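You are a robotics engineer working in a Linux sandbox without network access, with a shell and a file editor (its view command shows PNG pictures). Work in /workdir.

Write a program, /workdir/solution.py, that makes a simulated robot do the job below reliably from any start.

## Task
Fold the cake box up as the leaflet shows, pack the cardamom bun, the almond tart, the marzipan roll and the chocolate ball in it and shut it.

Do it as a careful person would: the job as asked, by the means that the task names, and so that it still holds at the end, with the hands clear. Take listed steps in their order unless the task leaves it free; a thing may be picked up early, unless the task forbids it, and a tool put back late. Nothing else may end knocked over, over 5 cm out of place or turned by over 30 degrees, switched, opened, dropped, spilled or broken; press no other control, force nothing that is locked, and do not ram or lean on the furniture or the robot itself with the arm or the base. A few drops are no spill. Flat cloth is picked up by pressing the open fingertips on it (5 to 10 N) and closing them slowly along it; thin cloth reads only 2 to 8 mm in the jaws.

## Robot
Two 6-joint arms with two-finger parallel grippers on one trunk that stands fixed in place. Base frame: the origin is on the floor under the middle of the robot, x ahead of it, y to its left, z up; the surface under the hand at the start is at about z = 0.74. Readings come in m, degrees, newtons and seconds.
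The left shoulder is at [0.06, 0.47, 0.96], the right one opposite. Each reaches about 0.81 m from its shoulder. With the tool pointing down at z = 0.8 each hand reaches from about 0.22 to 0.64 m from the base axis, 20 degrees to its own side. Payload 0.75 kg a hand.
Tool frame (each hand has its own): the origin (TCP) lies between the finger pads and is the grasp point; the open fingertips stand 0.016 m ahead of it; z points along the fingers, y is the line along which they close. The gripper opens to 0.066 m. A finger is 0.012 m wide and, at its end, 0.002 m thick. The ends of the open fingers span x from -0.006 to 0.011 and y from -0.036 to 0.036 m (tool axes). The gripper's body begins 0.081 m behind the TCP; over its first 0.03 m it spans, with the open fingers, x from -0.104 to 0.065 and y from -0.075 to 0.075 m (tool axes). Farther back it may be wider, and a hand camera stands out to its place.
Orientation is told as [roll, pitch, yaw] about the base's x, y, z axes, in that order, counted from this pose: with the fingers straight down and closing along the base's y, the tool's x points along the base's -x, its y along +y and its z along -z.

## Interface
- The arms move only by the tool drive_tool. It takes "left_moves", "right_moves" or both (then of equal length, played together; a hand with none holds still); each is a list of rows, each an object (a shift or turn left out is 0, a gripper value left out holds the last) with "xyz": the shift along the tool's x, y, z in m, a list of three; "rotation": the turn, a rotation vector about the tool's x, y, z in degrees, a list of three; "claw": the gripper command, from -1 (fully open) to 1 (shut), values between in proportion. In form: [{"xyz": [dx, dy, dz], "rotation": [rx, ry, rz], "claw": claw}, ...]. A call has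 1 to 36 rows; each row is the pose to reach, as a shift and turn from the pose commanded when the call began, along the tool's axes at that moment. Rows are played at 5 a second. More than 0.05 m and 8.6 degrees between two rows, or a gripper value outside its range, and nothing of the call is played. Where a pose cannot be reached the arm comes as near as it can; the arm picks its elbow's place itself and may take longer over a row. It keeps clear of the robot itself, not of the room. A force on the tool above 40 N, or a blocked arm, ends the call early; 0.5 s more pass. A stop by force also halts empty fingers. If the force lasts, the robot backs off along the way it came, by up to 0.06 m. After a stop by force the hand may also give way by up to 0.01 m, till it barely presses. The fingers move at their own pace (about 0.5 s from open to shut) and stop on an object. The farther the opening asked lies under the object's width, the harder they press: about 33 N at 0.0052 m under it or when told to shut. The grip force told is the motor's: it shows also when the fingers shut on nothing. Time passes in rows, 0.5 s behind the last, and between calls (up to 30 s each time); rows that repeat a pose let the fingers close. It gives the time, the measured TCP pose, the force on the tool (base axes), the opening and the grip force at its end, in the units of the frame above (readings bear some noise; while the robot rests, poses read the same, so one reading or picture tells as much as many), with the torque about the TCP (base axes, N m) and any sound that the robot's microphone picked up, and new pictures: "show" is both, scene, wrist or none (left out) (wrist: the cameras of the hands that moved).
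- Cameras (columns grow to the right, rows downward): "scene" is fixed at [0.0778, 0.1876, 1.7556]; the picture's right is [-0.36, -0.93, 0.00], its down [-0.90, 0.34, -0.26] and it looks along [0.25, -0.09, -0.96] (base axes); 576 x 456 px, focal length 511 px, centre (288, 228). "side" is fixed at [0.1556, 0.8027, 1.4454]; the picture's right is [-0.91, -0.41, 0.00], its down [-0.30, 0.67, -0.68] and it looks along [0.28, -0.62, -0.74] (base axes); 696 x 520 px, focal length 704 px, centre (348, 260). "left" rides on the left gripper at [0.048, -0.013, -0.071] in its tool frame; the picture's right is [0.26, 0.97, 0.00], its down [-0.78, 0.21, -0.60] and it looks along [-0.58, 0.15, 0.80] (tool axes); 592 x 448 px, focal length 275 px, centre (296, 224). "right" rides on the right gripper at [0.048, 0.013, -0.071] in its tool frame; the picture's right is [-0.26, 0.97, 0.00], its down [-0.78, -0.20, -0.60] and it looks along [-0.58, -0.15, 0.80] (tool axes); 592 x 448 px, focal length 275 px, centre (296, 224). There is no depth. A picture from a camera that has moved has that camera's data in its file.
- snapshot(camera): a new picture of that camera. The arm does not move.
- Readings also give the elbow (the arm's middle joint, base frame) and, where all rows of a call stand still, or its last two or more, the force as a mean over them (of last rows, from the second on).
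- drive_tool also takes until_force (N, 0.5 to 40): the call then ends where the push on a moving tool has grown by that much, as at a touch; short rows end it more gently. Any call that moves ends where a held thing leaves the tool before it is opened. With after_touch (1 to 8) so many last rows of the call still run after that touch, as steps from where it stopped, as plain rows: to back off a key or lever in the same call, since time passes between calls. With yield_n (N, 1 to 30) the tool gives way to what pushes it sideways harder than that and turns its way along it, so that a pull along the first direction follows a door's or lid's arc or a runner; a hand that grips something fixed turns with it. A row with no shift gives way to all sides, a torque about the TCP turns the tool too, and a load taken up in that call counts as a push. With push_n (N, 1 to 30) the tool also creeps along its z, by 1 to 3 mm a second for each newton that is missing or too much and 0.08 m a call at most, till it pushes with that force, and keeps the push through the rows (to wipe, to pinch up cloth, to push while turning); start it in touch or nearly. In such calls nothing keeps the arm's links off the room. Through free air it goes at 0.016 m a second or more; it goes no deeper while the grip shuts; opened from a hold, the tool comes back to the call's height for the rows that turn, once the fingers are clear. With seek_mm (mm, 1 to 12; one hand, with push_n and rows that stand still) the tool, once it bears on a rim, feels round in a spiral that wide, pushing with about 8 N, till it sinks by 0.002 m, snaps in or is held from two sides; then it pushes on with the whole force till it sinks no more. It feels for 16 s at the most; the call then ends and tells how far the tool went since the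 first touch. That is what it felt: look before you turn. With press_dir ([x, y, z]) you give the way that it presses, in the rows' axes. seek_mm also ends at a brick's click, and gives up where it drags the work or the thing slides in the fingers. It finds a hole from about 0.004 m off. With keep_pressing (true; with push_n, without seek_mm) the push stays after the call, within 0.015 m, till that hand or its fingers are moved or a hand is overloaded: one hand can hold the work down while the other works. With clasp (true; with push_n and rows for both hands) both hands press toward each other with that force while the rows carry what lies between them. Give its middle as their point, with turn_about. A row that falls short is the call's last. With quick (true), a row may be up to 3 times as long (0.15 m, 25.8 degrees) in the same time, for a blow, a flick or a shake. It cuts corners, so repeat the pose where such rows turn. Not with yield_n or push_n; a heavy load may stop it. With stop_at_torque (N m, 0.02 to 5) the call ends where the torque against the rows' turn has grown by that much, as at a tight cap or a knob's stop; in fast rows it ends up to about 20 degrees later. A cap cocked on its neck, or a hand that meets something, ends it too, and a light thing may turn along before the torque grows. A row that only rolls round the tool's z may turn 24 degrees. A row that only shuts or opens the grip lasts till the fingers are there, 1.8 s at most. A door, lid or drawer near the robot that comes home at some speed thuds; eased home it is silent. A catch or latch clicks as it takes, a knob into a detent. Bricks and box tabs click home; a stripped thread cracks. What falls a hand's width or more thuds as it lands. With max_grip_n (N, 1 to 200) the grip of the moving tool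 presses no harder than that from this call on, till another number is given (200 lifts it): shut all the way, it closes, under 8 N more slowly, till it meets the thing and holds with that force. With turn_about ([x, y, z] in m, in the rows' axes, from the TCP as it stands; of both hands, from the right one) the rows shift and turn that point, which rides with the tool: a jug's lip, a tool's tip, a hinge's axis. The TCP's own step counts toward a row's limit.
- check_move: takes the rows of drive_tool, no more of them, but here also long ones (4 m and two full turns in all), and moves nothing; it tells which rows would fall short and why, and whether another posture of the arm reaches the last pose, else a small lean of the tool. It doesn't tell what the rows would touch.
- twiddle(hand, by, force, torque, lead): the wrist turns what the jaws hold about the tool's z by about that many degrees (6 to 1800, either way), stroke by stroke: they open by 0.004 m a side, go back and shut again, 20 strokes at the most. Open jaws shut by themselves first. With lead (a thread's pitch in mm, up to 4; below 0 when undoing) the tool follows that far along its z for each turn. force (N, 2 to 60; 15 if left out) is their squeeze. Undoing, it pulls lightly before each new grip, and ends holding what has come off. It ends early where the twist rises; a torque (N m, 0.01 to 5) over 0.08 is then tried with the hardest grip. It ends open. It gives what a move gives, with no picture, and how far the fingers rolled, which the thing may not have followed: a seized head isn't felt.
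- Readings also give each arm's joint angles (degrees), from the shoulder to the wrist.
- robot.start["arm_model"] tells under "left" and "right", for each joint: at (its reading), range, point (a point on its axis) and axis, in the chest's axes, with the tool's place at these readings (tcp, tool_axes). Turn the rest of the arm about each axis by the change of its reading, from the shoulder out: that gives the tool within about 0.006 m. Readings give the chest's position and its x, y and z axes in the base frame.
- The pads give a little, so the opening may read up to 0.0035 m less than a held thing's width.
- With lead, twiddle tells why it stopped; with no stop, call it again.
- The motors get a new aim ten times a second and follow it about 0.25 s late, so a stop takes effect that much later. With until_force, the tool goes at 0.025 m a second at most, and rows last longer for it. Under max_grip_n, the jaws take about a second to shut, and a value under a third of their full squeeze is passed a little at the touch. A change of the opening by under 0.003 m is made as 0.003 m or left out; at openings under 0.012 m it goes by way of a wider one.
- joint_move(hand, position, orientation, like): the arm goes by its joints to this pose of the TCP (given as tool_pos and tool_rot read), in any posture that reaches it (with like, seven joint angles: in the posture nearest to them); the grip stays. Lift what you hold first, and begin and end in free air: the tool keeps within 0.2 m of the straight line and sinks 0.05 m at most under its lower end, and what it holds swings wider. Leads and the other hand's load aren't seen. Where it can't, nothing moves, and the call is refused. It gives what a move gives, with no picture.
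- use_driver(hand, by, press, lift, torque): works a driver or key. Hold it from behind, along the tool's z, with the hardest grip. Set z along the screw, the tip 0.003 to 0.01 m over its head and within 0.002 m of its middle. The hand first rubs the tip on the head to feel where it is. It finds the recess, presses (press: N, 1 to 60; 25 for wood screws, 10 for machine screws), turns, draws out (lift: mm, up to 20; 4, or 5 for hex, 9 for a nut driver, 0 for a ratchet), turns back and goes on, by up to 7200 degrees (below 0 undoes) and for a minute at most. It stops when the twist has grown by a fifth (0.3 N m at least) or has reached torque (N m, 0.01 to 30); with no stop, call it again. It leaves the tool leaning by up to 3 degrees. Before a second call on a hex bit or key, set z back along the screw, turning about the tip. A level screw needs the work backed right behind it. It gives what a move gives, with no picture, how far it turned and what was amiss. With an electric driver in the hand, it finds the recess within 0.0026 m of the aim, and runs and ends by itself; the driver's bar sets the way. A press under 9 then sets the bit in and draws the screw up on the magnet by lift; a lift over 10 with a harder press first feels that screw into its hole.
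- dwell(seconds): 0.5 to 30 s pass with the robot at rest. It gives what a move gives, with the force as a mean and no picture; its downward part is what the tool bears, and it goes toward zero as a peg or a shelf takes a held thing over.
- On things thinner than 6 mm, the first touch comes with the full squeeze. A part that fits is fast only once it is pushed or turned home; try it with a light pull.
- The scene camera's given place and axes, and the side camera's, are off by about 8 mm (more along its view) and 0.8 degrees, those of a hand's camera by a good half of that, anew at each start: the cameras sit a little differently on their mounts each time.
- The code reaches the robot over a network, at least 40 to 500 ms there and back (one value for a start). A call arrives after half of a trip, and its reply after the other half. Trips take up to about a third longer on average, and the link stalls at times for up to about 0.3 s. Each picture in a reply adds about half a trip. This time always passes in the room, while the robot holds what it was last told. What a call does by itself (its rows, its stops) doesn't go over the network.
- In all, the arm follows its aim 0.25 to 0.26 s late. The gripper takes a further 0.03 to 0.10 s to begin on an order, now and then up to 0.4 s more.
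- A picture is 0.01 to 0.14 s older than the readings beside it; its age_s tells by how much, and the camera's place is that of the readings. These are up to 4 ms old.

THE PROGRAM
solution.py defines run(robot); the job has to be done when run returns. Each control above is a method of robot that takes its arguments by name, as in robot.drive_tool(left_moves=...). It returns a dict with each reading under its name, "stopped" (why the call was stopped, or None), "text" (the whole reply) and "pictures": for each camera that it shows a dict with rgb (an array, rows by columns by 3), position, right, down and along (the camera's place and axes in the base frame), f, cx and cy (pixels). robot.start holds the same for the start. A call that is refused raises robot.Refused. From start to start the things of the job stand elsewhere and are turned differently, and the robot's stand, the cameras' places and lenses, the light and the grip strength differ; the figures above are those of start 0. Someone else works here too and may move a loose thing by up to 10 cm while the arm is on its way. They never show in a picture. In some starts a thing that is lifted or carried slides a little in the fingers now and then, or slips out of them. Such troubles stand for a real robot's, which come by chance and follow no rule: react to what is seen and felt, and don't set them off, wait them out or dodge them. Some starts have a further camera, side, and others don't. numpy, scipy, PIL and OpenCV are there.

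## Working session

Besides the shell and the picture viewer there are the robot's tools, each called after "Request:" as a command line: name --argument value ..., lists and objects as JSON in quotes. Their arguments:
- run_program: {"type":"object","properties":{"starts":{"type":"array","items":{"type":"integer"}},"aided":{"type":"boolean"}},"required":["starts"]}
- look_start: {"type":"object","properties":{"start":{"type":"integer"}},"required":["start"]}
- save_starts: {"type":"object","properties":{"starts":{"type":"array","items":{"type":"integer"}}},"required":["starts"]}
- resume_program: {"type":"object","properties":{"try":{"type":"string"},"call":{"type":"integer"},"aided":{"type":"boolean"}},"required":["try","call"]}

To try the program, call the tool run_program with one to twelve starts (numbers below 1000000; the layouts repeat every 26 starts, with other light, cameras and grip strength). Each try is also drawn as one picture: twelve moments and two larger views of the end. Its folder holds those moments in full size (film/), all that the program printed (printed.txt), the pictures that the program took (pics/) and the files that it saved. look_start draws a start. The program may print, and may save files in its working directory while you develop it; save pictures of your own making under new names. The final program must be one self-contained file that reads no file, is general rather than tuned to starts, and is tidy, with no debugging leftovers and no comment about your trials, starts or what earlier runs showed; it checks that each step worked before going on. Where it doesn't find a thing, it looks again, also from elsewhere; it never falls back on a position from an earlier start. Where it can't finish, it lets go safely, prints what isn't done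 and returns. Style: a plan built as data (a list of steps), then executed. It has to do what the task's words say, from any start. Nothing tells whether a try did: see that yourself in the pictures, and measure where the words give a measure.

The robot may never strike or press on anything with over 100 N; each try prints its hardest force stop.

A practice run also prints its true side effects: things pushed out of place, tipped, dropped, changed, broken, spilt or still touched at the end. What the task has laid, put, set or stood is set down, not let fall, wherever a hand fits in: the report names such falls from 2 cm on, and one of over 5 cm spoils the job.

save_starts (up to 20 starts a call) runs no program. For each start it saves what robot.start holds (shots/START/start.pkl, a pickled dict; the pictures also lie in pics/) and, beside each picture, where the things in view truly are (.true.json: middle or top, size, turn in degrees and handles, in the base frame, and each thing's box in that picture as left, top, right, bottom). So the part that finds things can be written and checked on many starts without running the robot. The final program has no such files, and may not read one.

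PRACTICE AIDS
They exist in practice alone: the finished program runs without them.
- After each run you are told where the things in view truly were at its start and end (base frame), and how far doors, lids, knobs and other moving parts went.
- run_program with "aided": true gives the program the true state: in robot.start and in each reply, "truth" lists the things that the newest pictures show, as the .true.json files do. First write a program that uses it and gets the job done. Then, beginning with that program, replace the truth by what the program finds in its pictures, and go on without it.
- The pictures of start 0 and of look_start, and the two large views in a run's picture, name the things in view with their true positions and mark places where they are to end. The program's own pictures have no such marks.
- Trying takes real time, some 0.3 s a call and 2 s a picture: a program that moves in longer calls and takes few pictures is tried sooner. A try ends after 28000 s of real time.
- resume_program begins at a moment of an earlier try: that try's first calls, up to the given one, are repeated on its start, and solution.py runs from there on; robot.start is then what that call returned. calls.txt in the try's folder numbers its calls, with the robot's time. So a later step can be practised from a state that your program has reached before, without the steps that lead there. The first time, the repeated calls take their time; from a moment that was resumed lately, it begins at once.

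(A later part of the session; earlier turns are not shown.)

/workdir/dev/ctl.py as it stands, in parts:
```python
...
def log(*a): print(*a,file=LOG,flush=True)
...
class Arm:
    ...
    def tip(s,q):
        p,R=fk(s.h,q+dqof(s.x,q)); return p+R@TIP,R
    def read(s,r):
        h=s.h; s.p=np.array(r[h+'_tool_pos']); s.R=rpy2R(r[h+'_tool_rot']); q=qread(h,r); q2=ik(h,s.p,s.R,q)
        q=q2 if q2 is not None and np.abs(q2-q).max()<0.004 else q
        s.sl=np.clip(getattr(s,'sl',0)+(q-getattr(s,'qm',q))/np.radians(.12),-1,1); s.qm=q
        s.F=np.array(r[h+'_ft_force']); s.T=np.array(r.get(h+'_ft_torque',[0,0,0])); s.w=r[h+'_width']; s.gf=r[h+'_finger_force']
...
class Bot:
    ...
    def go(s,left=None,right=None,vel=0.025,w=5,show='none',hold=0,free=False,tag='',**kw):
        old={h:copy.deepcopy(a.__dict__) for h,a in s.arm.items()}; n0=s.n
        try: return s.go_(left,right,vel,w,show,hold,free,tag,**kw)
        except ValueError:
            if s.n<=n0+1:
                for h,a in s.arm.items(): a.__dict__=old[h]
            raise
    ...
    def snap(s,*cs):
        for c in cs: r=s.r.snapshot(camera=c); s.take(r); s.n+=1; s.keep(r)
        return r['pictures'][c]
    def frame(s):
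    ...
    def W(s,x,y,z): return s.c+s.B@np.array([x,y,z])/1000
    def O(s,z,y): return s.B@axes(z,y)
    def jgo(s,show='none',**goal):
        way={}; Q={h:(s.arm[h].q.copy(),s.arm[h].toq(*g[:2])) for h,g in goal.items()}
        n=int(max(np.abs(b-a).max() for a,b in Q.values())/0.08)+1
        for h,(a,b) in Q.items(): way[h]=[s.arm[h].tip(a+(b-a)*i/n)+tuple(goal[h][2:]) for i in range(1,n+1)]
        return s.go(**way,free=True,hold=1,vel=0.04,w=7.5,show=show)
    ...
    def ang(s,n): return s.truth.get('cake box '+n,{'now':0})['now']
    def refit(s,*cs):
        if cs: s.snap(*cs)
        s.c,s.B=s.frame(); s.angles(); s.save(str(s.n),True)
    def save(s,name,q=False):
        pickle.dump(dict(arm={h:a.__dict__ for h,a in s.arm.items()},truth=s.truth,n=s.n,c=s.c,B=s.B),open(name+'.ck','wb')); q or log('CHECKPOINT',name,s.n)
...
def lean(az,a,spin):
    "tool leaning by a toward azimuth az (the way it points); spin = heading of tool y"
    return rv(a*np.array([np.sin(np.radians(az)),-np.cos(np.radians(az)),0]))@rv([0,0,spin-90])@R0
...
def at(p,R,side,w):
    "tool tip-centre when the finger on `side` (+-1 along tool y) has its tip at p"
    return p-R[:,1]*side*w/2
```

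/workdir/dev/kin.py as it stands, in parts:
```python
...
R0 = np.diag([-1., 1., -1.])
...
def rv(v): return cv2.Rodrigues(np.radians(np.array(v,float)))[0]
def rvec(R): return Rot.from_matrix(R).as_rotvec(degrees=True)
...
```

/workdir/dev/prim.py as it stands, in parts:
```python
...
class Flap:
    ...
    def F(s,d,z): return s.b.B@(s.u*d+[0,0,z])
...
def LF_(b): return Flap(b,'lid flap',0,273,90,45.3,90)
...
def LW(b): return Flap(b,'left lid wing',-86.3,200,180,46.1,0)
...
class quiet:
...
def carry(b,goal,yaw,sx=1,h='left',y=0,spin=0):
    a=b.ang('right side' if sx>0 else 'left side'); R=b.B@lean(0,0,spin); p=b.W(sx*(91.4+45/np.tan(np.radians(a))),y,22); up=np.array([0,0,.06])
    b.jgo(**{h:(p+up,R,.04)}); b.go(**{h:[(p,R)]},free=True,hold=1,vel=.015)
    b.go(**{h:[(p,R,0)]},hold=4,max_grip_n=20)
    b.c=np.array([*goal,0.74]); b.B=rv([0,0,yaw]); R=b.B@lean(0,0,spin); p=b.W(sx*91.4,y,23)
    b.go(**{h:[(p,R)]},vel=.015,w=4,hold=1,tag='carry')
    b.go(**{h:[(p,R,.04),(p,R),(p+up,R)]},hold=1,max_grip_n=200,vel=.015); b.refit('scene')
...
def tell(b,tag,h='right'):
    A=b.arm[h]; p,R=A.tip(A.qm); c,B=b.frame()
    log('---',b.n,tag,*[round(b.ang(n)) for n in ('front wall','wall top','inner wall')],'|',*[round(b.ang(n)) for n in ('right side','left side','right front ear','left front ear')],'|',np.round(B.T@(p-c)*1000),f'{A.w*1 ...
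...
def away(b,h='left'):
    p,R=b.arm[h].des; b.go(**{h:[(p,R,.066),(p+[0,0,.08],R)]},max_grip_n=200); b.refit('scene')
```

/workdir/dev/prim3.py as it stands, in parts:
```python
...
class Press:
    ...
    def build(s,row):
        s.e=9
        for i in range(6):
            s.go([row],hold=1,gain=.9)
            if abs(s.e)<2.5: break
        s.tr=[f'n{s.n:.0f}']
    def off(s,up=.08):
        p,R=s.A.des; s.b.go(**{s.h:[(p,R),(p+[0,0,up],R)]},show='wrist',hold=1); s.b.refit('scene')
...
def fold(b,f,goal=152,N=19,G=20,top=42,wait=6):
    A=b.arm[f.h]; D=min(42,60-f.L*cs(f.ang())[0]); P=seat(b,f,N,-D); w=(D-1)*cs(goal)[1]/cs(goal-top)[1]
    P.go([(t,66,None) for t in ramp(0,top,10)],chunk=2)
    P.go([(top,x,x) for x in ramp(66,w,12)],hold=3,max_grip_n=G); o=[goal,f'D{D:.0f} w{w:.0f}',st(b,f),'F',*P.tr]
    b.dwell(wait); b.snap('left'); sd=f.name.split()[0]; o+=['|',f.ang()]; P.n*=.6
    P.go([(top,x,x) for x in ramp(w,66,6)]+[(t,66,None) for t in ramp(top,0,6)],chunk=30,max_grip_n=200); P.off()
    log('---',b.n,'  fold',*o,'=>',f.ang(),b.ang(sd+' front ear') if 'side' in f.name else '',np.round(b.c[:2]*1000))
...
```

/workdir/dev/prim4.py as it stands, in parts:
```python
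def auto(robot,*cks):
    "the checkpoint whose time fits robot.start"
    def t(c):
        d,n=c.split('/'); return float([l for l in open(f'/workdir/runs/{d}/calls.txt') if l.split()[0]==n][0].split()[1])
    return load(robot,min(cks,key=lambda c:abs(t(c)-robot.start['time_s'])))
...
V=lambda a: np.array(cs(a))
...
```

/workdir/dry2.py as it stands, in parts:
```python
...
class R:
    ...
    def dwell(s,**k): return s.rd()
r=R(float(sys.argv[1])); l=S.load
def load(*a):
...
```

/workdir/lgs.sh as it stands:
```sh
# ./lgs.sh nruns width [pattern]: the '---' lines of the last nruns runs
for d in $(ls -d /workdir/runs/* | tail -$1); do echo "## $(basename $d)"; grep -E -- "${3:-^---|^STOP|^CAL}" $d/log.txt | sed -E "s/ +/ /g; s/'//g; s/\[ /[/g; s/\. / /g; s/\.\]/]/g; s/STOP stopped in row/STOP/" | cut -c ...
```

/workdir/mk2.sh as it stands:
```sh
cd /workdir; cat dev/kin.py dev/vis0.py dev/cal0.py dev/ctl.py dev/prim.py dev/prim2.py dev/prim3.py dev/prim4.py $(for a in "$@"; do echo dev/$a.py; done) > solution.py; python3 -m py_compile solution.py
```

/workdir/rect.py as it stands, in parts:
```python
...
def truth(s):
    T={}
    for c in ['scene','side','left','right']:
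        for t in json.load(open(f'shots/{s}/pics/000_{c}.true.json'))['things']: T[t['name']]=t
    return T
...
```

```bash
cd /workdir
cat dev/vis0.py; cat dev/cal0.py
```

```text
from scipy.optimize import least_squares
from scipy.ndimage import map_coordinates
TOP=0.0025
HALF=[(0,-188),(32.5,-188),(35,-191),(67.3,-191),(69.8,-188),(86.2,-188),(89.2,-131),(93.3,-131),(93.3,-82),(91.8,-76),(91.8,-74.3),(94.9,-74.3),(94.9,-133.5),(132.9,-133.5),(143,-113.2),(143,-74.3),(144.9,-74.3),(144.9,74.3),(143,74.3),(143,113.2),(132.9,133.5),(94.9,133.5),(94.9,74.3),(91.8,74.3),(91.8,131),(87.5,131),(87.5,136),(96.3,138),(105,143.5),(114,153),(122,165),(132.4,185.5),(132.4,249.1),(88,266.6),(88,274),(82.5,274),(70.8,318.3),(0,318.3)]
SLOT=[(32.3,-72.3),(32.3,-68),(68.8,-68),(68.8,-72.3)]
def segments(half=HALF,slot=SLOT):
    H=np.array(half,float); S=np.array(slot,float); out=[]
    for m in (1,-1):
        for a,b in list(zip(H[:-1],H[1:]))+list(zip(S,np.roll(S,-1,0))):
            a=a*[m,1]; b=b*[m,1]; out.append((a,b) if m>0 else (b,a))
    return np.array(out)
def samples(seg,step=4):
    I=[];T=[]
    for i,(a,b) in enumerate(seg):
        L=np.linalg.norm(b-a)
        if L<6: continue
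        n=max(1,int((L-3)/step))
        for k in range(n): I.append(i); T.append((1.5+(L-3)*(k+.5)/n)/L)
    return np.array(I),np.array(T)
def pts(seg,I,T):
    a,b=seg[I,0],seg[I,1]; P=a+(b-a)*T[:,None]; d=b-a; d/=np.linalg.norm(d,axis=1)[:,None]; N=np.c_[d[:,1],-d[:,0]]
    return np.c_[P/1000,np.full(len(P),TOP)],np.c_[N,np.zeros(len(P))]
def camof(p): return np.array(p['position']),np.column_stack([unit(p['right']),unit(p['down']),unit(p['along'])])
def project(p,o,R,P):
    d=(P-o)@R; z=np.maximum(d[...,2],1e-3); return np.stack([p['cx']-.5+p['f']*d[...,0]/z,p['cy']-.5+p['f']*d[...,1]/z],-1)
def look(im,uv): return map_coordinates(im,[uv[...,1],uv[...,0]],order=1,mode='constant',cval=np.nan)
def prep(p):
    im=cv2.GaussianBlur(p['rgb'].astype('f4'),(0,0),0.7); V=im.max(2); ratio=(im[...,2]+2)/(im[...,0]+2)
    dark=(V<95)&(ratio>0.62)|(V<45)
    dark=cv2.morphologyEx(dark.astype('u1'),cv2.MORPH_OPEN,np.ones((7,7),'u1')); dark=cv2.dilate(dark,np.ones((7,7),'u1'))>0
    card=(ratio>0.68)&(V>105); wood=(ratio<0.62)&~dark
    p['blue']=np.where(dark,np.nan,im[...,2]); p['cls']=np.where(dark,0,card*1.-wood*1.).astype('f4'); p['ratio']=ratio
def find(p,o,R,P,N,rng):
    uv=project(p,o,R,P); t=project(p,o,R,P+np.c_[-N[:,1],N[:,0],N[:,2]]*1e-3)-uv; n=np.c_[t[:,1],-t[:,0]]; n/=np.linalg.norm(n,axis=1)[:,None]+1e-9
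    n*=np.sign(((project(p,o,R,P+N*1e-3)-uv)*n).sum(1))[:,None]
    s=np.arange(-rng-2,rng+2.01,.5); pr=look(p['blue'],uv[:,None]+n[:,None]*s[None,:,None])
    g=(pr[:,:-4]-pr[:,4:])/(pr[:,:-4]+20); g=np.nan_to_num(g,nan=0); s=s[2:-2]
    g2=g*np.exp(-.5*(s/(rng*1.2))**2); k=np.clip(g2.argmax(1),1,len(s)-2); i=np.arange(len(k))
    d=np.nan_to_num(pr[:,1:-3]-pr[:,3:-1]); 
    kk=np.clip(k[:,None]+np.arange(-3,4),0,len(s)-1); w=np.maximum(d[i[:,None],kk],0)**2; off=(w*s[kk]).sum(1)/(w.sum(1)+1e-9)
    ins=look(p['cls'],uv+n*(off-2.5)[:,None])
    ok=(g[i,k]>0.25)&(ins>0.3)&(np.abs(off)<rng)&(((P-o)@R)[:,2]>0.03)
    return uv+n*off[:,None],n,ok
def moved(o,R,x,piv):
    D=cv2.Rodrigues(np.array(x[3:]))[0]; return piv+D@(o-piv)+x[:3],D@R
def fitcam(p,P,N,piv,sig=(0.006,0.07),rng=np.random.default_rng(0)):
    o0,R0_=camof(p); sg=np.repeat(sig,3); x=np.zeros(6)
    Pi=P[::3]-N[::3]*.005; Po=P[::3]+N[::3]*.005
    for blur,sc in ((4,1),(3,.4),(2,.15)):
        c=cv2.GaussianBlur(p['cls'],(0,0),blur)
        X=np.vstack([x,x+rng.normal(size=(400,6))*sg*sc]); S=[]
        for y in X:
            o,R=moved(o0,R0_,y,piv); S.append(np.nansum(np.maximum(look(c,project(p,o,R,Pi))-look(c,project(p,o,R,Po)),-.3))-.5*((y/sg)**2).sum())
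        x=X[np.argmax(S)]
    for r in (10,6,3,2):
        uv,n,ok=find(p,*moved(o0,R0_,x,piv),P,N,r)
        f=lambda y: np.r_[((project(p,*moved(o0,R0_,y,piv),P[ok])-uv[ok])*n[ok]).sum(1),y/sg]
        res=least_squares(f,x,loss='soft_l1',f_scale=.5,x_scale=sg); x=res.x
    cov=np.linalg.inv(res.jac.T@res.jac)
    return x,uv,n,ok,np.median(np.abs(res.fun[:-6])) if ok.any() else 9,np.sqrt(np.diag(cov))
def frame_of(T):
    Y=[];C=[]
    K={'right side':(91.4,0),'left side':(-91.4,0),'front wall':(0,-76.5),'back wall':(0,76.6),'wall top':(0,-129.7),'inner wall':(0,-136.4),'right front ear':(118.7,-73.2),'left front ear':(-118.7,-73.2),'right back ear':(118.7,73.2),'left back ear':(-118.7,73.2)}
    A=[(0,0)];Bv=[T['cake box']['centre'][:2]]
    for k,v in K.items():
        if 'cake box '+k in T and 'ear' not in k and k not in('wall top','inner wall') or 'cake box '+k in T and all(abs(t.get('now',0))<1 for t in T.values()): A.append(v); Bv.append(T['cake box '+k]['pivot'][:2])
    A=np.array(A)@[1,1j]/1000; Bv=np.array(Bv)@[1,1j]; r=((Bv-Bv.mean())*np.conj(A-A.mean())).sum(); r/=abs(r); c=Bv.mean()-r*A.mean()
    return np.array([c.real,c.imag,0.74]),Rz(np.angle(r))
MO={'left':np.array([48.15,-12.66,-70.75])/1000,'right':np.array([48.15,12.66,-70.75])/1000}
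MR={h:Rot.from_matrix(np.array([[0.256*s,0.9667,0],[-0.7755,0.2054*s,-0.597],[-0.5771,0.1528*s,0.8023]]).T).as_matrix() for h,s in (('left',1),('right',-1))}
TIP=np.array([0.0032,0,0.016])
def fmodel(w):
    P=[];Q=[]
    for sg in (1,-1):
        for a,d,n in (((8.14,2.12,16),(7.35,14.7,-35),14),((8.14,0,16),(-9.8,0,0),5),((-1.66,0,16),(-12.25,3.5,-35),14)):
            for u in np.linspace(.12 if n>5 else .2,1 if n>5 else .8,n): P.append((np.array(a)+np.array(d)*u+[0,w*500,0])*[1,sg,1]); Q.append(np.array(d)*[1,sg,1])
    return np.array(P)/1000,np.array(Q)/1000
def mount(h,x): return MO[h]+x[:3],cv2.Rodrigues(np.array(x[3:6]))[0]@MR[h]
def ffind(p,o,R,P,Q,w,rng):
    V=cv2.GaussianBlur(p['rgb'].astype('f4').mean(2),(0,0),.6)
    uv=project(p,o,R,P); t=project(p,o,R,P+Q*.01)-uv; n=np.c_[t[:,1],-t[:,0]]; n/=np.linalg.norm(n,axis=1)[:,None]
    c=project(p,o,R,np.c_[0*P[:,0]+.002,np.sign(P[:,1])*(w/2+.003),0*P[:,0]+.002]); n*=np.sign(((uv-c)*n).sum(1))[:,None]
    s=np.arange(-rng-1,rng+1.01,.5); pr=np.nan_to_num(look(V,uv[:,None]+n[:,None]*s[None,:,None])); d=pr[:,2:]-pr[:,:-2]; s=s[1:-1]
    k=(d*(pr[:,:-2]<130)).argmax(1); i=np.arange(len(k)); kk=np.clip(k[:,None]+np.arange(-3,4),0,len(s)-1); ww=np.maximum(d[i[:,None],kk],0)**2; off=(ww*s[kk]).sum(1)/(ww.sum(1)+1e-9)
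    return uv+n*off[:,None],n,d[i,k]>15
def fitmount(h,S):
    x=np.zeros(6); sg=np.array([.004,.003,.006,.007,.007,.007]); P,Q=fmodel(0.066)
    for r in (24,10,4,2):
        M=[ffind(p,*mount(h,x),P,Q,0.066,r) for p in S]
        x=least_squares(lambda y: np.concatenate([y/sg*.5]+[((project(p,*mount(h,y),P[ok])-uv[ok])*n[ok]).sum(1) for p,(uv,n,ok) in zip(S,M)]),x,loss='soft_l1',f_scale=.5,x_scale=sg).x
    return x
def grav(q):
    A=Rz(q[0]); e=A@Ry(q[1])@[0.05955,0,0.3]; F=A@Ry(q[1]+q[2]-np.pi/2); w=e+F[:,0]*LF; G=F@Rx(q[3]); H=G@Ry(q[4])
    m=0.96*0.1*H[:,0]; m3=m+0.96*(w-e)+0.135*F[:,0]; m2=m3+(1.69+.55)*e
    return -9.81*np.array([0]+[v[1]*a[0]-v[0]*a[1] for v,a in ((m2,A[:,1]),(m3,A[:,1]),(m,F[:,0]),(m,G[:,1]))]+[0])
def dqof(x,q): return x[6:12]+x[12:18]*grav(q)
def camera(p,x):
    h=p['cam']; q=p['q'][h]; tp,tR=fk(h,q+dqof(x,q)); o,R=mount(h,x); return tp+tR@o,tR@R
def calibrate(h,S,c,B):
    seg=segments(); P,N=pts(seg,*samples(seg)); P=P@B.T+c; N=N@B.T
    xm=fitmount(h,S); sg=np.r_[[.0005]*3,[.003]*3,.02,.02,.02,.03,.04,.06,1e-6,.001,.001,.006,.006,1e-6]; x0=np.r_[xm,np.zeros(12)]; E=[]
    for p in S:
        prep(p); o,R=camera(p,x0); p2=dict(p,position=o,right=R[:,0],down=R[:,1],along=R[:,2]); tp,tR=fk(h,p['q'][h]); piv=tp+tR@TIP
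        y,_,_,_,_,sd=fitcam(p2,P,N,piv,(0.005,0.045)); E.append(moved(o,R,y,piv)+(sd,))
    def f0(y):
        r=[(y-x0)/sg]
        for p,(o1,R1,sd) in zip(S,E):
            o,R=camera(p,y); r.append(np.r_[(o-o1)/(sd[:3].max()+.003),np.radians(rvec(R@R1.T))/(sd[3:].max()+.006)])
        return np.concatenate(r)
    x=least_squares(f0,x0,loss='soft_l1',x_scale=sg).x
    for r in (8,4,3):
        M=[find(p,*camera(p,x),P,N,r) for p in S]
        res=least_squares(lambda y: np.concatenate([(y-x0)/sg]+[((project(p,*camera(p,y),P[ok])-uv[ok])*n[ok]).sum(1)*.3 for p,(uv,n,ok) in zip(S,M)]),x,loss='soft_l1',f_scale=.3,x_scale=sg,max_nfev=12); x=res.x
    log('CAL',h,np.round(x[:3]*1e3,1),np.round((x-x0)[:3]*1e3,1),np.round(np.degrees(x[3:]),2),np.mean(np.abs(res.fun[18:]))/.3,[m[2].sum() for m in M])
    return x
```

```bash
cd /workdir; cat > dev/prim5.py <<'E'
def tl(b,tag,h='left'):
    A=b.arm[h]; p,R=A.tip(A.qm); c,B=b.frame()
    log('---',b.n,tag,*[round(b.ang(n)) for n in ('back wall','lid','lid flap')],'|',*[round(b.ang(n)) for n in ('right lid wing','left lid wing','right back ear','left back ear','right side','left side')],'|',*[round(b.ang(n)) for n in ('front wall','wall top','inner wall')],np.round(B.T@(p-c)*1000),np.round(B.T@A.F),'box',np.round(c[:2]*1000),round(rvec(B)[2]),b.truth['cake box']['tilt'] or '')
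def onridge(b,N,x=0,y=-73.2,a=25,spin=180):
    p=b.W(x,y,57); R=b.B@lean(90,a,spin)@rv([0,0,0]); b.jgo(right=(p+[0,0,.06],R,0)); b.go(right=[(p+[0,0,.008],R)],free=True,hold=1); b.go(right=[(p,R)],vel=.004)
    P=Press(b,'right',N,lambda row,n:(p,R,None,[0,0,-n])); P.n=8; P.build(0); return P
def straddle(b,x=-45,G=20):
    R=b.B@lean(90,0,270); p=b.W(x,-73.2,12); b.jgo(right=(p+[0,0,.08],R,.035)); b.go(right=[(p,R)],free=True,hold=1,vel=.015); b.go(right=[(p,R,0,[0,0,-6])],hold=5,max_grip_n=G)
def lidpt(b0,b1,s,d=0): return 53.4*V(b0)+s*V(b0+b1)+d*V(b0+b1+90)+[0,1.5]
def lidup(b,x0=0):
    f=Flap(b,'back wall',x0,76.6,90,196,90); phi=b.ang('lid flap')
    def held(b0,b1,w,up=0):
        v,z=lidpt(b0,b1,143)+(22+up)*V(b0+b1+phi); return (f.at(v,z),f.O(phi-90+(b0+b1)*.8),w/1000)
    b.jgo(left=held(0,0,34,70)); b.go(left=[held(0,0,34)],free=True,hold=1,vel=.015); b.go(left=[held(0,0,0)],hold=5,max_grip_n=10)
    b.go(left=[held(a,min(9,a*.7),0)+([0,0,2],) for a in (5,10,16,22,28)],vel=.012,hold=3,show='wrist'); b.snap('scene'); tl(b,'lift')
    b.go(left=[held(18,4,0),held(10,0,0),held(10,0,40),held(10,0,40),held(10,0,40,60)],vel=.015,hold=1,show='wrist',max_grip_n=200); b.snap('scene'); tl(b,'back')
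    def row(v,z,lam=45,F=(0,0)): return (f.at(v,z),f.O(-lam),.066,f.F(*F),f.sg*.033)
    b0,b1=b.ang('back wall'),b.ang('lid'); e=lidpt(b0,b1,143); z=max(5,e[1]-14)
    p,R,_,_,o=row(e[0]+25,110); b.jgo(left=(p-R[:,1]*o,R,.066)); b.go(left=[row(e[0]+14,z)],free=True,hold=1,vel=.02)
    arc=lambda a,k=8: row(*lidpt(a,k,126,-2),F=2*V(a+98))
    for tag,rows in (('in',[row(e[0]-14,z)]),('l45',[arc(a,min(8,a-b0)) for a in (b0+6,b0+15,35,45)]),('l90',[arc(a) for a in (55,65,75,84,91)])):
        b.go(left=rows,vel=.015,hold=2 if tag!='l90' else 15,show='wrist'); b.snap('scene'); tl(b,tag)
    b.go(left=[row(*lidpt(a,k,126,-2)) for a,k in ((80,6),(65,4),(52,2),(40,0))]+[row(*(lidpt(40,0,126,-2)+[40,0]))],vel=.02,hold=1,show='wrist'); b.refit('scene'); tl(b,'free')
def shut(b,x0=25,s=122):
    f=Flap(b,'back wall',x0,76.6,90,196,90)
    def row(b0,b1,F=2,d=-3.5):
        lam=np.interp(b0+b1,[95,170],[50,18]); return (f.at(*lidpt(b0,b1,s,d)),f.O(-lam),0,f.F(*(F*V(b0+b1+90))))
    b0,b1=b.ang('back wall'),b.ang('lid'); p,R=row(b0,b1,0,-30)[:2]
    b.jgo(left=(p,R,0)); b.go(left=[row(b0,b1,0,-12)],free=True,hold=1,vel=.015)
    for tag,rows in (('s100',[row(a,k) for a,k in ((60,4),(75,8),(90,12))]),('s125',[row(90,k) for k in (20,28,35)]),('s140',[row(90,k) for k in (42,50)]),('s152',[row(90,k) for k in (56,62)])):
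        b.go(left=rows,vel=.012,hold=2,show='wrist'); b.snap('scene'); tl(b,tag)
    p,R=b.arm['right'].des; b.go(right=[(p,R),(p+b.B@[0,-.03,.02],R),(p+b.B@[0,-.1,.08],R)],hold=1,show='wrist'); b.snap('scene'); tl(b,'alone')
    for tag,rows in (('s160',[row(90,70,3)]),('s168',[row(90,78,3)]),('s180',[row(90,k,4) for k in (84,90)]),('press10',[row(90,90,10)]),('press20',[row(90,90,20)])):
        b.go(left=rows,vel=.008,hold=3,show='wrist'); b.snap('scene'); tl(b,tag)
    b.dwell(20); b.go(left=[row(90,90,0),row(90,80,0),row(90,65,0),row(90,50,0)],hold=3,show='wrist',vel=.01); b.snap('scene'); tl(b,'released')
E
cat > dev/e45.py <<'E'
def run(robot):
    b=auto(robot,'064_start45/1242')
    with quiet():
      try:
        P=onridge(b,20); b.snap('right'); tell(b,'ridge'); P.off(); tell(b,'off'); b.jgo(right=(np.array([0.30,-0.25,0.98]),R0))
        carry(b,(.40,.2),0); fold(b,LW(b),156); fold(b,LF_(b),170); carry(b,(.335,.11),-5); b.jgo(left=(np.array([0.33,0.35,0.95]),R0))
        straddle(b); b.refit('scene'); lidup(b); away(b,'right')
        onridge(b,18,-40,-77,42); b.refit('scene'); shut(b)
      except ValueError as e: log('---',b.n,str(e)[:300])
E
sed -i 's/dev\/prim4.py/dev\/prim4.py dev\/prim5.py/' mk2.sh; ./mk2.sh e45; python3 - <<'E'
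s=open('dry2.py').read()
s=s.replace("r=R(float","if hasattr(S,'lidup'):\n    w1=S.lidup\n    def lidup(b,*a,**k): w1(b,*a,**k); b.truth['cake box back wall']['now']=48\n    S.lidup=lidup\nr=R(float")
open('dry2.py','w').write(s)
E
python3 dry2.py 1120 2 -v | grep -v TEXT | uniq | tail -42 | paste - - | sed 's/\. */ /g'
```

```text
left [-12 25 120 26 41 -33 ]	left [-17 27 119 34 47 -43 ]
left [-21 30 116 40 55 -51 ]	left [-25 33 113 44 62 -56 ]
left [-26 34 113 43 62 -57 ]	left [-27 35 112 43 62 -58 ]
left [-27 36 111 43 62 -58 ]	left [-28 37 111 42 62 -59 ]
left [ -1 24 122 0 34 -2 ]	left [ -1 12 120 0 48 -2 ]
left [-33 39 74 0 67 57 ]	left [-33 45 76 0 59 57 ]
left [-46 47 72 0 61 49 ]	left [-46 41 70 0 69 49 ]
left [-24 -8 117 0 71 -24 ]	right [  67 48 54 0 76 -104 ]
right [  67 55 58 0 66 -104 ]	left [  0 8 127 -23 49 21 ]
left [ -4 19 130 -30 36 27 ]	left [-31 7 117 13 62 -33 ]
left [ -9 3 125 -12 52 3 ]	left [ 11 11 125 -46 68 44 ]
left [ 10 29 127 -56 55 61 ]	left [  5 28 128 -60 53 60 ]
left [ -8 5 127 -54 61 30 ]	left [-31 5 116 -55 51 8 ]
left [  4 9 127 -50 65 40 ]	right [  67 48 54 0 76 -104 ]
right [ 60 26 101 53 20 -66 ]	right [ 60 33 103 71 17 -86 ]
right [ 60 34 103 75 17 -89 ]	left [  3 18 123 -57 64 46 ]
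left [  0 16 123 -58 64 44 ]	left [-25 11 116 -60 52 18 ]
left [-36 15 108 -46 46 -1 ]	left [-41 20 103 -36 45 -13 ]
left [-44 24 98 -28 45 -21 ]	right [ 52 11 122 66 23 -85 ]
left [-46 27 95 -23 45 -26 ]	left [-48 30 93 -19 46 -31 ]
left [-49 33 92 -19 43 -31 ]	left [-41 20 103 -36 45 -13 ]
```

Request:
resume_program --try "064_start45" --call 1242 --aided true

```text
start 45: the program ran to its end; ended at 1354 s after 211 calls; force stops 3, the hardest at 40 N; side effects: none; picture: runs/065_start45/film.png
truly, at the start (base frame, m): cake box middle [0.314, 0.13, 0.741], turned -5.0 degrees; cardamom bun middle [0.374, -0.297, 0.757], turned 47.0 degrees; cake box inside top [0.314, 0.132, 0.743], turned -5.0 degrees; almond tart middle [0.364, -0.173, 0.757], turned 131.0 degrees; marzipan roll middle [0.304, -0.236, 0.756], turned 142.0 degrees; chocolate ball middle [0.433, -0.238, 0.759], turned 47.0 degrees; cake box front wall middle [0.305, 0.027, 0.741], turned to -0.0 degrees (shut 90.0, open 0.0); cake box wall top middle [0.303, -0.002, 0.741], turned to -0.0 degrees (shut 90.0, open 0.0); cake box right front ear middle [0.423, 0.018, 0.741], turned to -0.0 degrees (shut 90.0, open 0.0); cake box inner wall middle [0.3, -0.032, 0.741], turned to -0.0 degrees (shut 90.0, open 0.0); cake box right side middle [0.432, 0.12, 0.741], turned to -0.0 degrees (shut 90.0, open 0.0); cake box left front ear middle [0.188, 0.038, 0.741], turned to -0.0 degrees (shut 90.0, open 0.0); cake box left side middle [0.196, 0.14, 0.741], turned to -0.0 degrees (shut 90.0, open 0.0); cake box back wall middle [0.323, 0.233, 0.741], turned to -0.0 degrees (shut 90.0, open 0.0); cake tray middle [0.367, -0.236, 0.745], turned 47.0 degrees; cake box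 right back ear middle [0.44, 0.223, 0.741], turned to 0.0 degrees (shut 90.0, open 0.0)
truly, at the end (base frame, m): cake box middle [0.343, 0.153, 0.741], turned -7.0 degrees; cardamom bun middle [0.374, -0.297, 0.757], turned 47.0 degrees; cake box inside top [0.343, 0.155, 0.743], turned -7.0 degrees; almond tart middle [0.364, -0.173, 0.757], turned 131.0 degrees; marzipan roll middle [0.304, -0.236, 0.756], turned 142.0 degrees; chocolate ball middle [0.433, -0.238, 0.759], turned 47.0 degrees; cake box wall top middle [0.335, 0.08, 0.795], turned to 81.6 degrees (shut 90.0, open 0.0); cake box inner wall middle [0.335, 0.084, 0.769], turned to 97.5 degrees (shut 90.0, open 0.0); cake box front wall middle [0.334, 0.077, 0.768], turned to 89.5 degrees (shut 90.0, open 0.0); cake box right front ear middle [0.397, 0.073, 0.769], turned to 89.6 degrees (shut 90.0, open 0.0); cake box right side middle [0.434, 0.142, 0.768], turned to 88.8 degrees (shut 90.0, open 0.0); cake box left front ear middle [0.273, 0.087, 0.768], turned to 89.6 degrees (shut 90.0, open 0.0); cake box right back ear middle [0.415, 0.224, 0.769], turned to 80.0 degrees (shut 90.0, open 0.0); cake box left side middle [0.252, 0.164, 0.768], turned to 89.6 degrees (shut 90.0, open 0.0); cake box left back ear middle [0.29, 0.237, 0.768], turned to 83.1 degrees (shut 90.0, open 0.0); cake box back wall middle [0.355, 0.256, 0.744], turned to 4.9 degrees (shut 90.0, open 0.0)
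truly, parts that move: cake box front wall turns from 90 (shut) to 0 (open) degrees: -0 at the start, -0 to 91.2 on the way, 89.5 at the end; cake box wall top turns from 90 (shut) to 0 (open) degrees: -0 at the start, -0 to 97.4 on the way, 81.6 at the end; cake box right front ear turns from 90 (shut) to 0 (open) degrees: -0 at the start, -0 to 97 on the way, 89.6 at the end; cake box inner wall turns from 90 (shut) to 0 (open) degrees: -0 at the start, -0 to 109.6 on the way, 97.5 at the end; cake box right side turns from 90 (shut) to 0 (open) degrees: -0 at the start, -0 to 90.4 on the way, 88.8 at the end; cake box left front ear turns from 90 (shut) to 0 (open) degrees: -0 at the start, -0 to 107.5 on the way, 89.6 at the end; cake box left side turns from 90 (shut) to 0 (open) degrees: -0 at the start, -0 to 90 on the way, 89.6 at the end; cake box back wall turns from 90 (shut) to 0 (open) degrees: -0 at the start, -1.2 to 5 on the way, 4.9 at the end
```

```bash
cd /workdir; ./lgs.sh 1 190 '^---|^STOP|^TEXT' | tail -32
```

```text
## 065_start45
TEXT [heard: click, click]
--- 1253 ridge 90 80 99 | 89 90 90 90 | [-1 -79 56] 0.0/18 [-4 -5 19] box [335 111] -5 3
--- 1256 off 90 80 99 | 89 90 90 90 | [-1 -75 136] 0.0/18 [-2 -1 -7] box [335 111] -5 
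STOP 2 (left hand): the force on the tool passed i
STOP 3 (left hand): the force on the tool passed i
--- 1304 fold 156 D42 w18 17.0/1 z4.2 t41.3 F-2 F n21 10 11 16 X 15 12 7 14 X | 148.8 => 87.5 [407 200]
STOP 6 (left hand): the held thing left the tool; 
STOP 1 (left hand): the force on the tool passed i
--- 1343 fold 170 D42 w9 8.5/26 z3.6 t39.8 F5 F n17 14 11 17 21 25 19 18 19 X | 165.8 => 98.9 [409 192]
--- 1374 lift 0 16 92 | 89 87 80 83 89 90 | 90 82 99 [-0 226 130] [-10 8 0] box [335 108] -5 2
--- 1377 back 0 0 94 | 89 87 80 83 89 90 | 90 82 99 [-1 242 114] [-0 1 -8] box [335 109] -5 
--- 1384 in 0 1 94 | 89 87 80 83 89 90 | 90 82 99 [-0 237 30] [9 3 -8] box [335 108] -5 
--- 1387 l45 0 36 94 | 89 87 80 83 89 90 | 90 82 99 [-3 165 168] [-1 2 -10] box [335 107] -5 2
--- 1390 l90 5 36 94 | 89 87 80 84 89 90 | 90 82 99 [-4 30 205] [-7 6 1] box [335 108] -5 
--- 1393 free 5 16 94 | 89 87 80 84 89 90 | 90 82 99 [-3 233 138] [-11 -4 1] box [335 108] -5 
--- 1422 s100 5 9 109 | 89 87 80 83 89 90 | 90 82 98 [19 21 173] [-11 5 0] box [343 154] -7 
--- 1425 s125 5 9 109 | 89 87 80 83 89 90 | 90 82 98 [21 -22 153] [-10 7 2] box [343 154] -7 
--- 1428 s140 5 9 109 | 89 87 80 83 89 90 | 90 82 98 [23 -45 133] [-10 8 1] box [343 154] -7 
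--- 1431 s152 5 9 109 | 89 87 80 83 89 90 | 90 82 98 [24 -57 112] [-8 8 2] box [343 154] -7 
--- 1434 alone 5 9 109 | 89 87 80 83 89 90 | 90 82 98 [26 -57 111] [-9 7 0] box [343 154] -7 
--- 1437 s160 5 9 109 | 89 87 80 83 89 90 | 90 82 98 [22 -63 94] [-11 10 1] box [343 154] -7 
--- 1440 s168 5 9 109 | 89 87 80 83 89 90 | 90 82 98 [24 -67 78] [-10 10 2] box [343 154] -7 
--- 1443 s180 5 9 109 | 89 87 80 83 89 90 | 90 82 98 [25 -67 50] [4 -3 5] box [343 153] -7 
--- 1446 press10 5 9 109 | 89 87 80 83 89 90 | 90 82 98 [23 -62 43] [1 -2 4] box [343 153] -7 
--- 1449 press20 5 9 109 | 89 87 80 83 89 90 | 90 82 98 [15 -48 26] [-7 6 2] box [343 153] -7 
--- 1453 released 5 9 109 | 89 87 80 83 89 90 | 90 82 98 [24 -40 135] [10 -8 -4] box [343 153] -7 
```

```bash
cd /workdir
python3 - <<'E'
s=open('dev/prim5.py').read()
s=s[:s.index('def lidup')]+'''def floor(b,x=-35,y=20,N=24,a=22):
    p=b.W(x,y,3); R=b.B@lean(90,a,270); b.jgo(right=(p+[0,0,.09],R,0)); b.go(right=[(p+[0,0,.01],R)],free=True,hold=1); b.go(right=[(p,R)],vel=.004)
    P=Press(b,'right',N,lambda row,n:(p,R,None,[0,0,-n])); P.build(0); return P
def lidup(b,x0=0,s=123):
    f=Flap(b,'back wall',x0,76.6,90,196,90); phi=b.ang('lid flap')
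    def held(b1,w,up=0):
        v,z=lidpt(0,b1,143)+(22+up)*V(b1+phi); return (f.at(v,z),f.O(phi-90+b1*.8),w/1000)
    b.jgo(left=held(0,34,70)); b.go(left=[held(0,34)],free=True,hold=1,vel=.015); b.go(left=[held(0,0)],hold=5,max_grip_n=10)
    b.go(left=[held(a,0)+([0,0,1.5],) for a in (6,12,18,24,30,35)],vel=.012,hold=3,show='wrist'); b.snap('scene'); tl(b,'lift')
    b.go(left=[held(24,0),held(13,0),held(13,40),held(13,40),held(13,40,60)],vel=.015,hold=1,show='wrist',max_grip_n=200); b.snap('scene'); tl(b,'back')
    def row(v,z,lam=45,F=(0,0),w=66,g=None): return (f.at(v,z),f.O(-lam),(w if g is None else g)/1000,f.F(*F),f.sg*w/2000)
    b0,b1=b.ang('back wall'),b.ang('lid'); e=lidpt(b0,b1,143); z=max(5,e[1]-16)
    p,R,_,_,o=row(e[0]+25,110); b.jgo(left=(p-R[:,1]*o,R,.066)); b.go(left=[row(e[0]+14,z)],free=True,hold=1,vel=.02)
    on=lambda b0,b1,lam=45,F=(0,0),w=66,g=None: row(*lidpt(b0,b1,s,-2),lam,F,w,g)
    pull=lambda b0,b1,F: on(b0,b1,90-b0-b1,F,6,0)
    for tag,rows,kw in (('in',[row(e[0]-19,z)],{}),('l85',[on(2,a,F=1.5*V(a+90)) for a in (b1+6,30,42,54,66,76,85)],{}),
        ('fold',[on(2,85,45,w=w) for w in (50,35,24)],dict(max_grip_n=16)),('grip',[on(2,83,l,w=w) for l,w in ((35,18),(25,13),(15,9))]+[on(2,80,8,w=6,g=0)],{}),
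        ('p30',[pull(a,k,6*V(a+90)) for a,k in ((10,74),(20,66),(30,58))],{}),('p60',[pull(a,k,5*V(a+90)) for a,k in ((45,45),(60,33))],{}),('p90',[pull(a,k,4*V(a+90)) for a,k in ((75,20),(90,8))],{})):
        b.go(left=rows,vel=.012,hold=4 if tag!='p90' else 20,show='wrist',**kw); b.snap('scene'); tl(b,tag+f' {b.arm["left"].w*1000:.0f}/{b.arm["left"].gf:.0f}')
    b.go(left=[pull(a,k,(0,0)) for a,k in ((75,10),(60,12),(47,13))],vel=.015,hold=1)
    p,R=b.arm['left'].des; b.go(left=[on(47,13,30,w=w) for w in (25,45,66)]+[row(*(lidpt(47,13,s,-2)+60*V(45)),30)],vel=.02,hold=1,show='wrist',max_grip_n=200); b.refit('scene'); tl(b,'free')
def stopper(b,x=0,z=40,y=-82):
    p=b.W(x,y,z); R=b.B@lean(90,45,0); b.jgo(right=(p+b.B@[0,-.03,.05],R,.066)); b.go(right=[(p+b.B@[0,-.01,0],R)],free=True,hold=1); b.go(right=[(p,R)],hold=1,vel=.005)
def shut(b,x0=0,s=58):
    f=Flap(b,'back wall',x0,76.6,90,196,90)
    def row(b0,b1,F=2,d=-3,s=s):
        lam=np.interp(b0+b1,[60,100,170],[55,45,15]); return (f.at(*lidpt(b0,b1,s,d)),f.O(-lam),0,f.F(*(F*V(b0+b1+90))))
    b0,b1=b.ang('back wall'),b.ang('lid'); p,R=row(b0,b1,0,-30,s+20)[:2]; p0,R0_=b.arm['left'].des
    b.go(left=[(p0+b.B@[0,.05,0],R0_,0)]); b.go(left=[(p+b.B@[0,.05,.02],R),row(b0,b1,0,-12,s+4)],free=True,hold=1,vel=.025)
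    for tag,rows in (('s100',[row(a,k,s=s-j) for a,k,j in ((60,b1+2,1),(75,b1+4,2),(90,b1+6,3))]),('s125',[row(91,k,s=s-3) for k in (27,35)]),('s140',[row(91,k,s=s-2) for k in (42,50)]),('s152',[row(91,k,3) for k in (56,62)]),
        ('s160',[row(91,70,3)]),('s168',[row(91,78,3)]),('s180',[row(91,k,4) for k in (84,90)]),('press10',[row(91,90,10)]),('press20',[row(91,90,20)])):
        b.go(left=rows,vel=.008,hold=3,show='wrist'); b.snap('scene'); tl(b,tag); b.save(str(b.n),True)
    b.dwell(10); b.go(left=[row(90,90,0),row(90,80,0),row(90,65,0),row(90,50,0)],hold=3,show='wrist',vel=.01); b.snap('scene'); tl(b,'released')
'''
open('dev/prim5.py','w').write(s)
E
ls runs/065_start45/*.ck | xargs -n1 basename | tr '\n' ' '
cat > dev/e46.py <<'E'
def run(robot):
    b=auto(robot,'065_start45/1354')
    with quiet():
      try:
        b.jgo(left=(np.array([0.33,0.35,0.95]),R0)); P=floor(b); b.refit('scene'); lidup(b); P.off(.1)
        stopper(b); b.refit('scene'); shut(b)
      except ValueError as e: log('---',b.n,str(e)[:300])
E
```

```text
1256.ck 1269.ck 1304.ck 1343.ck 1354.ck 1365.ck 1393.ck 1396.ck 1415.ck 
```

```bash
cd /workdir; ./mk2.sh e46; sed -i "s/b.truth\['cake box back wall'\]\['now'\]=48/b.truth['cake box back wall']['now']=48; b.truth['cake box lid']['now']=13/" dry2.py; python3 dry2.py 1250 2 -v | grep -v TEXT | uniq | tail -42 | paste - - | sed 's/\. */ /g'
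```

```text
--- 1458 released 48 13 99 | 89 88 80 83 89 90 | 90 80 99 [-0 34 94 ] [0 0 0 ] box [335 112 ] -5 	left [-24 -8 117 0 71 -24 ]
right [  66 54 46 8 58 -108 ]	right [  66 61 49 9 49 -109 ]
right [  66 62 49 9 48 -109 ]	left [-25 9 123 11 51 -27 ]
left [-23 19 126 14 38 -29 ]	left [-42 22 111 30 74 -53 ]
left [-34 11 118 20 62 -40 ]	left [ 12 11 125 -46 68 44 ]
left [ 10 29 127 -56 55 61 ]	left [  4 28 128 -61 53 60 ]
left [-17 8 126 -59 54 28 ]	left [-15 9 127 -60 54 32 ]
left [-32 8 117 -9 52 -22 ]	left [-38 8 110 -2 61 -33 ]
left [-44 12 101 3 69 -40 ]	left [-50 18 91 6 77 -47 ]
left [-15 3 124 -37 54 13 ]	left [-12 -4 119 -33 65 8 ]
right [  66 54 45 8 60 -107 ]	right [  52 28 108 -100 -24 -100 ]
right [  53 37 103 -88 -23 -111 ]	right [  54 38 101 -91 -23 -108 ]
left [ -2 -4 120 -32 69 15 ]	left [ -6 21 130 -72 59 56 ]
left [-28 15 123 -63 43 25 ]	left [-34 16 119 -50 39 10 ]
left [-38 18 115 -38 38 -4 ]	left [-41 20 112 -29 39 -15 ]
left [-43 22 109 -23 40 -22 ]	left [-45 23 107 -18 41 -27 ]
left [-45 25 107 -18 40 -28 ]	left [-38 17 115 -39 38 -4 ]
```

```bash
cd /workdir; sed -i 's/R=b.B@lean(90,45,0); b.jgo(right/R=b.B@lean(90,45,180); b.jgo(right/' dev/prim5.py; ./mk2.sh e46; python3 dry2.py 1250 2 -v | grep right | tail -2
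```

```text
right [  53.   37.  102.   89.   21. -108.]
right [  54.   38.  100.   86.   21. -105.]
```

Request:
resume_program --try "065_start45" --call 1354 --aided true

```text
start 45: the program ran to its end; ended at 1247 s after 11 calls; force stops 3, the hardest at 40 N; side effects: cake box is still touched; picture: runs/066_start45/film.png
truly, at the start (base frame, m): cake box middle [0.314, 0.13, 0.741], turned -5.0 degrees; cardamom bun middle [0.374, -0.297, 0.757], turned 47.0 degrees; cake box inside top [0.314, 0.132, 0.743], turned -5.0 degrees; almond tart middle [0.364, -0.173, 0.757], turned 131.0 degrees; marzipan roll middle [0.304, -0.236, 0.756], turned 142.0 degrees; chocolate ball middle [0.433, -0.238, 0.759], turned 47.0 degrees; cake box front wall middle [0.305, 0.027, 0.741], turned to -0.0 degrees (shut 90.0, open 0.0); cake box wall top middle [0.303, -0.002, 0.741], turned to -0.0 degrees (shut 90.0, open 0.0); cake box right front ear middle [0.423, 0.018, 0.741], turned to -0.0 degrees (shut 90.0, open 0.0); cake box inner wall middle [0.3, -0.032, 0.741], turned to -0.0 degrees (shut 90.0, open 0.0); cake box right side middle [0.432, 0.12, 0.741], turned to -0.0 degrees (shut 90.0, open 0.0); cake box left front ear middle [0.188, 0.038, 0.741], turned to -0.0 degrees (shut 90.0, open 0.0); cake box left side middle [0.196, 0.14, 0.741], turned to -0.0 degrees (shut 90.0, open 0.0); cake box back wall middle [0.323, 0.233, 0.741], turned to -0.0 degrees (shut 90.0, open 0.0); cake tray middle [0.367, -0.236, 0.745], turned 47.0 degrees; cake box right back ear middle [0.44, 0.223, 0.741], turned to 0.0 degrees (shut 90.0, open 0.0)
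truly, at the end (base frame, m): cake box middle [0.335, 0.112, 0.741], turned -5.0 degrees; cardamom bun middle [0.374, -0.297, 0.757], turned 47.0 degrees; cake box inside top [0.335, 0.114, 0.743], turned -5.0 degrees; almond tart middle [0.364, -0.173, 0.757], turned 131.0 degrees; marzipan roll middle [0.304, -0.236, 0.756], turned 142.0 degrees; chocolate ball middle [0.433, -0.238, 0.759], turned 47.0 degrees; cake box left side middle [0.244, 0.12, 0.768], turned to 90.0 degrees (shut 90.0, open 0.0); cake box left back ear middle [0.279, 0.194, 0.768], turned to 82.7 degrees (shut 90.0, open 0.0); cake box inner wall middle [0.329, 0.042, 0.77], turned to 98.7 degrees (shut 90.0, open 0.0); cake box front wall middle [0.329, 0.035, 0.768], turned to 89.5 degrees (shut 90.0, open 0.0); cake box back wall middle [0.344, 0.215, 0.741], turned to 0.0 degrees (shut 90.0, open 0.0); cake box wall top middle [0.329, 0.039, 0.795], turned to 80.5 degrees (shut 90.0, open 0.0); cake box right back ear middle [0.404, 0.185, 0.768], turned to 79.8 degrees (shut 90.0, open 0.0); cake box right side middle [0.427, 0.104, 0.768], turned to 89.3 degrees (shut 90.0, open 0.0); cake box lid middle [0.352, 0.313, 0.741], turned to -0.0 degrees (shut 90.0, open 0.0); cake box left lid wing middle [0.265, 0.323, 0.762], turned to 87.5 degrees (shut 90.0, open 0.0)
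truly, parts that move: cake box front wall turns from 90 (shut) to 0 (open) degrees: -0 at the start, -0 to 89.6 on the way, 89.5 at the end; cake box wall top turns from 90 (shut) to 0 (open) degrees: -0 at the start, -0 to 80.5 on the way, 80.5 at the end; cake box right front ear turns from 90 (shut) to 0 (open) degrees: -0 at the start, -0 to -0 on the way, -0 at the end; cake box inner wall turns from 90 (shut) to 0 (open) degrees: -0 at the start, -0 to 100.7 on the way, 98.7 at the end; cake box right side turns from 90 (shut) to 0 (open) degrees: -0 at the start, -0 to 89.3 on the way, 89.3 at the end; cake box left front ear turns from 90 (shut) to 0 (open) degrees: -0 at the start, -0 to -0 on the way, -0 at the end; cake box left side turns from 90 (shut) to 0 (open) degrees: -0 at the start, -0 to 90 on the way, 90 at the end; cake box back wall turns from 90 (shut) to 0 (open) degrees: -0 at the start, -1.2 to -0 on the way, 0 at the end
```

```bash
cd /workdir; ./lgs.sh 1 190 '^---|^STOP|^TEXT' | tail -32
```

```text
## 066_start45
--- 1365 right hand would fall short: row 1, 2 (row 1: the arm would meet the robots body; short by 0.012 m and 2.0 degrees; no clear posture reaches the last pose from here; it does with th
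```

```bash
cd /workdir; sed -i 's/p=b.W(x,y,3); R=b.B@lean(90,a,270)/p=b.W(x,y,3); R=b.B@lean(90,a,90)/' dev/prim5.py; sed -i 's/R=b.B@lean(90,45,180); b.jgo(right/R=b.B@lean(90,45,180); b.jgo(right=(p+[0,0,.1],b.B@lean(90,25,135))); b.jgo(right/' dev/prim5.py; ./mk2.sh e46; python3 dry2.py 1250 2 -v | grep right | uniq| tail -6
```

```text
right [66. 63. 48. 10. 49. 70.]
right [66. 54. 44.  8. 60. 72.]
right [58. 32. 80. 16. 47. 13.]
right [ 52.  28. 107.  77.  23. -97.]
right [  53.   37.  102.   89.   21. -108.]
right [  54.   38.  100.   86.   21. -105.]
```

Request:
resume_program --try "065_start45" --call 1354 --aided true

```text
start 45: the program ran to its end; ended at 1348 s after 104 calls; force stops 5, the hardest at 41 N; side effects: none; picture: runs/067_start45/film.png
truly, at the start (base frame, m): cake box middle [0.314, 0.13, 0.741], turned -5.0 degrees; cardamom bun middle [0.374, -0.297, 0.757], turned 47.0 degrees; cake box inside top [0.314, 0.132, 0.743], turned -5.0 degrees; almond tart middle [0.364, -0.173, 0.757], turned 131.0 degrees; marzipan roll middle [0.304, -0.236, 0.756], turned 142.0 degrees; chocolate ball middle [0.433, -0.238, 0.759], turned 47.0 degrees; cake box front wall middle [0.305, 0.027, 0.741], turned to -0.0 degrees (shut 90.0, open 0.0); cake box wall top middle [0.303, -0.002, 0.741], turned to -0.0 degrees (shut 90.0, open 0.0); cake box right front ear middle [0.423, 0.018, 0.741], turned to -0.0 degrees (shut 90.0, open 0.0); cake box inner wall middle [0.3, -0.032, 0.741], turned to -0.0 degrees (shut 90.0, open 0.0); cake box right side middle [0.432, 0.12, 0.741], turned to -0.0 degrees (shut 90.0, open 0.0); cake box left front ear middle [0.188, 0.038, 0.741], turned to -0.0 degrees (shut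 90.0, open 0.0); cake box left side middle [0.196, 0.14, 0.741], turned to -0.0 degrees (shut 90.0, open 0.0); cake box back wall middle [0.323, 0.233, 0.741], turned to -0.0 degrees (shut 90.0, open 0.0); cake tray middle [0.367, -0.236, 0.745], turned 47.0 degrees; cake box right back ear middle [0.44, 0.223, 0.741], turned to 0.0 degrees (shut 90.0, open 0.0)
truly, at the end (base frame, m): cake box middle [0.339, 0.098, 0.742], turned -7.0 degrees; cardamom bun middle [0.374, -0.297, 0.757], turned 47.0 degrees; cake box inside top [0.34, 0.1, 0.743], turned -7.0 degrees; almond tart middle [0.364, -0.173, 0.757], turned 131.0 degrees; marzipan roll middle [0.304, -0.236, 0.756], turned 142.0 degrees; chocolate ball middle [0.433, -0.238, 0.759], turned 47.0 degrees; cake box front wall middle [0.33, 0.022, 0.768], turned to 89.6 degrees (shut 90.0, open 0.0); cake box wall top middle [0.331, 0.025, 0.795], turned to 80.7 degrees (shut 90.0, open 0.0); cake box inner wall middle [0.331, 0.029, 0.769], turned to 98.4 degrees (shut 90.0, open 0.0); cake box lid flap middle [0.332, 0.039, 0.796], turned to 103.2 degrees (shut 90.0, open 0.0); cake box lid middle [0.34, 0.107, 0.806], turned to 83.7 degrees (shut 90.0, open 0.0); cake box back wall middle [0.349, 0.176, 0.768], turned to 86.8 degrees (shut 90.0, open 0.0); cake box left lid wing middle [0.253, 0.111, 0.787], turned to 88.8 degrees (shut 90.0, open 0.0); cake box right lid wing middle [0.426, 0.09, 0.787], turned to 88.9 degrees (shut 90.0, open 0.0); cake box right side middle [0.43, 0.087, 0.768], turned to 91.1 degrees (shut 90.0, open 0.0); cake box left side middle [0.249, 0.109, 0.768], turned to 91.2 degrees (shut 90.0, open 0.0)
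truly, parts that move: cake box front wall turns from 90 (shut) to 0 (open) degrees: -0 at the start, -0 to 90.5 on the way, 89.6 at the end; cake box wall top turns from 90 (shut) to 0 (open) degrees: -0 at the start, -0 to 80.7 on the way, 80.7 at the end; cake box right front ear turns from 90 (shut) to 0 (open) degrees: -0 at the start, -0 to 89.9 on the way, 89.9 at the end; cake box inner wall turns from 90 (shut) to 0 (open) degrees: -0 at the start, -0 to 98.7 on the way, 98.4 at the end; cake box right side turns from 90 (shut) to 0 (open) degrees: -0 at the start, -0 to 91.1 on the way, 91.1 at the end; cake box left front ear turns from 90 (shut) to 0 (open) degrees: -0 at the start, -0 to 90.8 on the way, 89.6 at the end; cake box left side turns from 90 (shut) to 0 (open) degrees: -0 at the start, -0 to 91.2 on the way, 91.2 at the end; cake box back wall turns from 90 (shut) to 0 (open) degrees: -0 at the start, -0.2 to 87.9 on the way, 86.8 at the end
```

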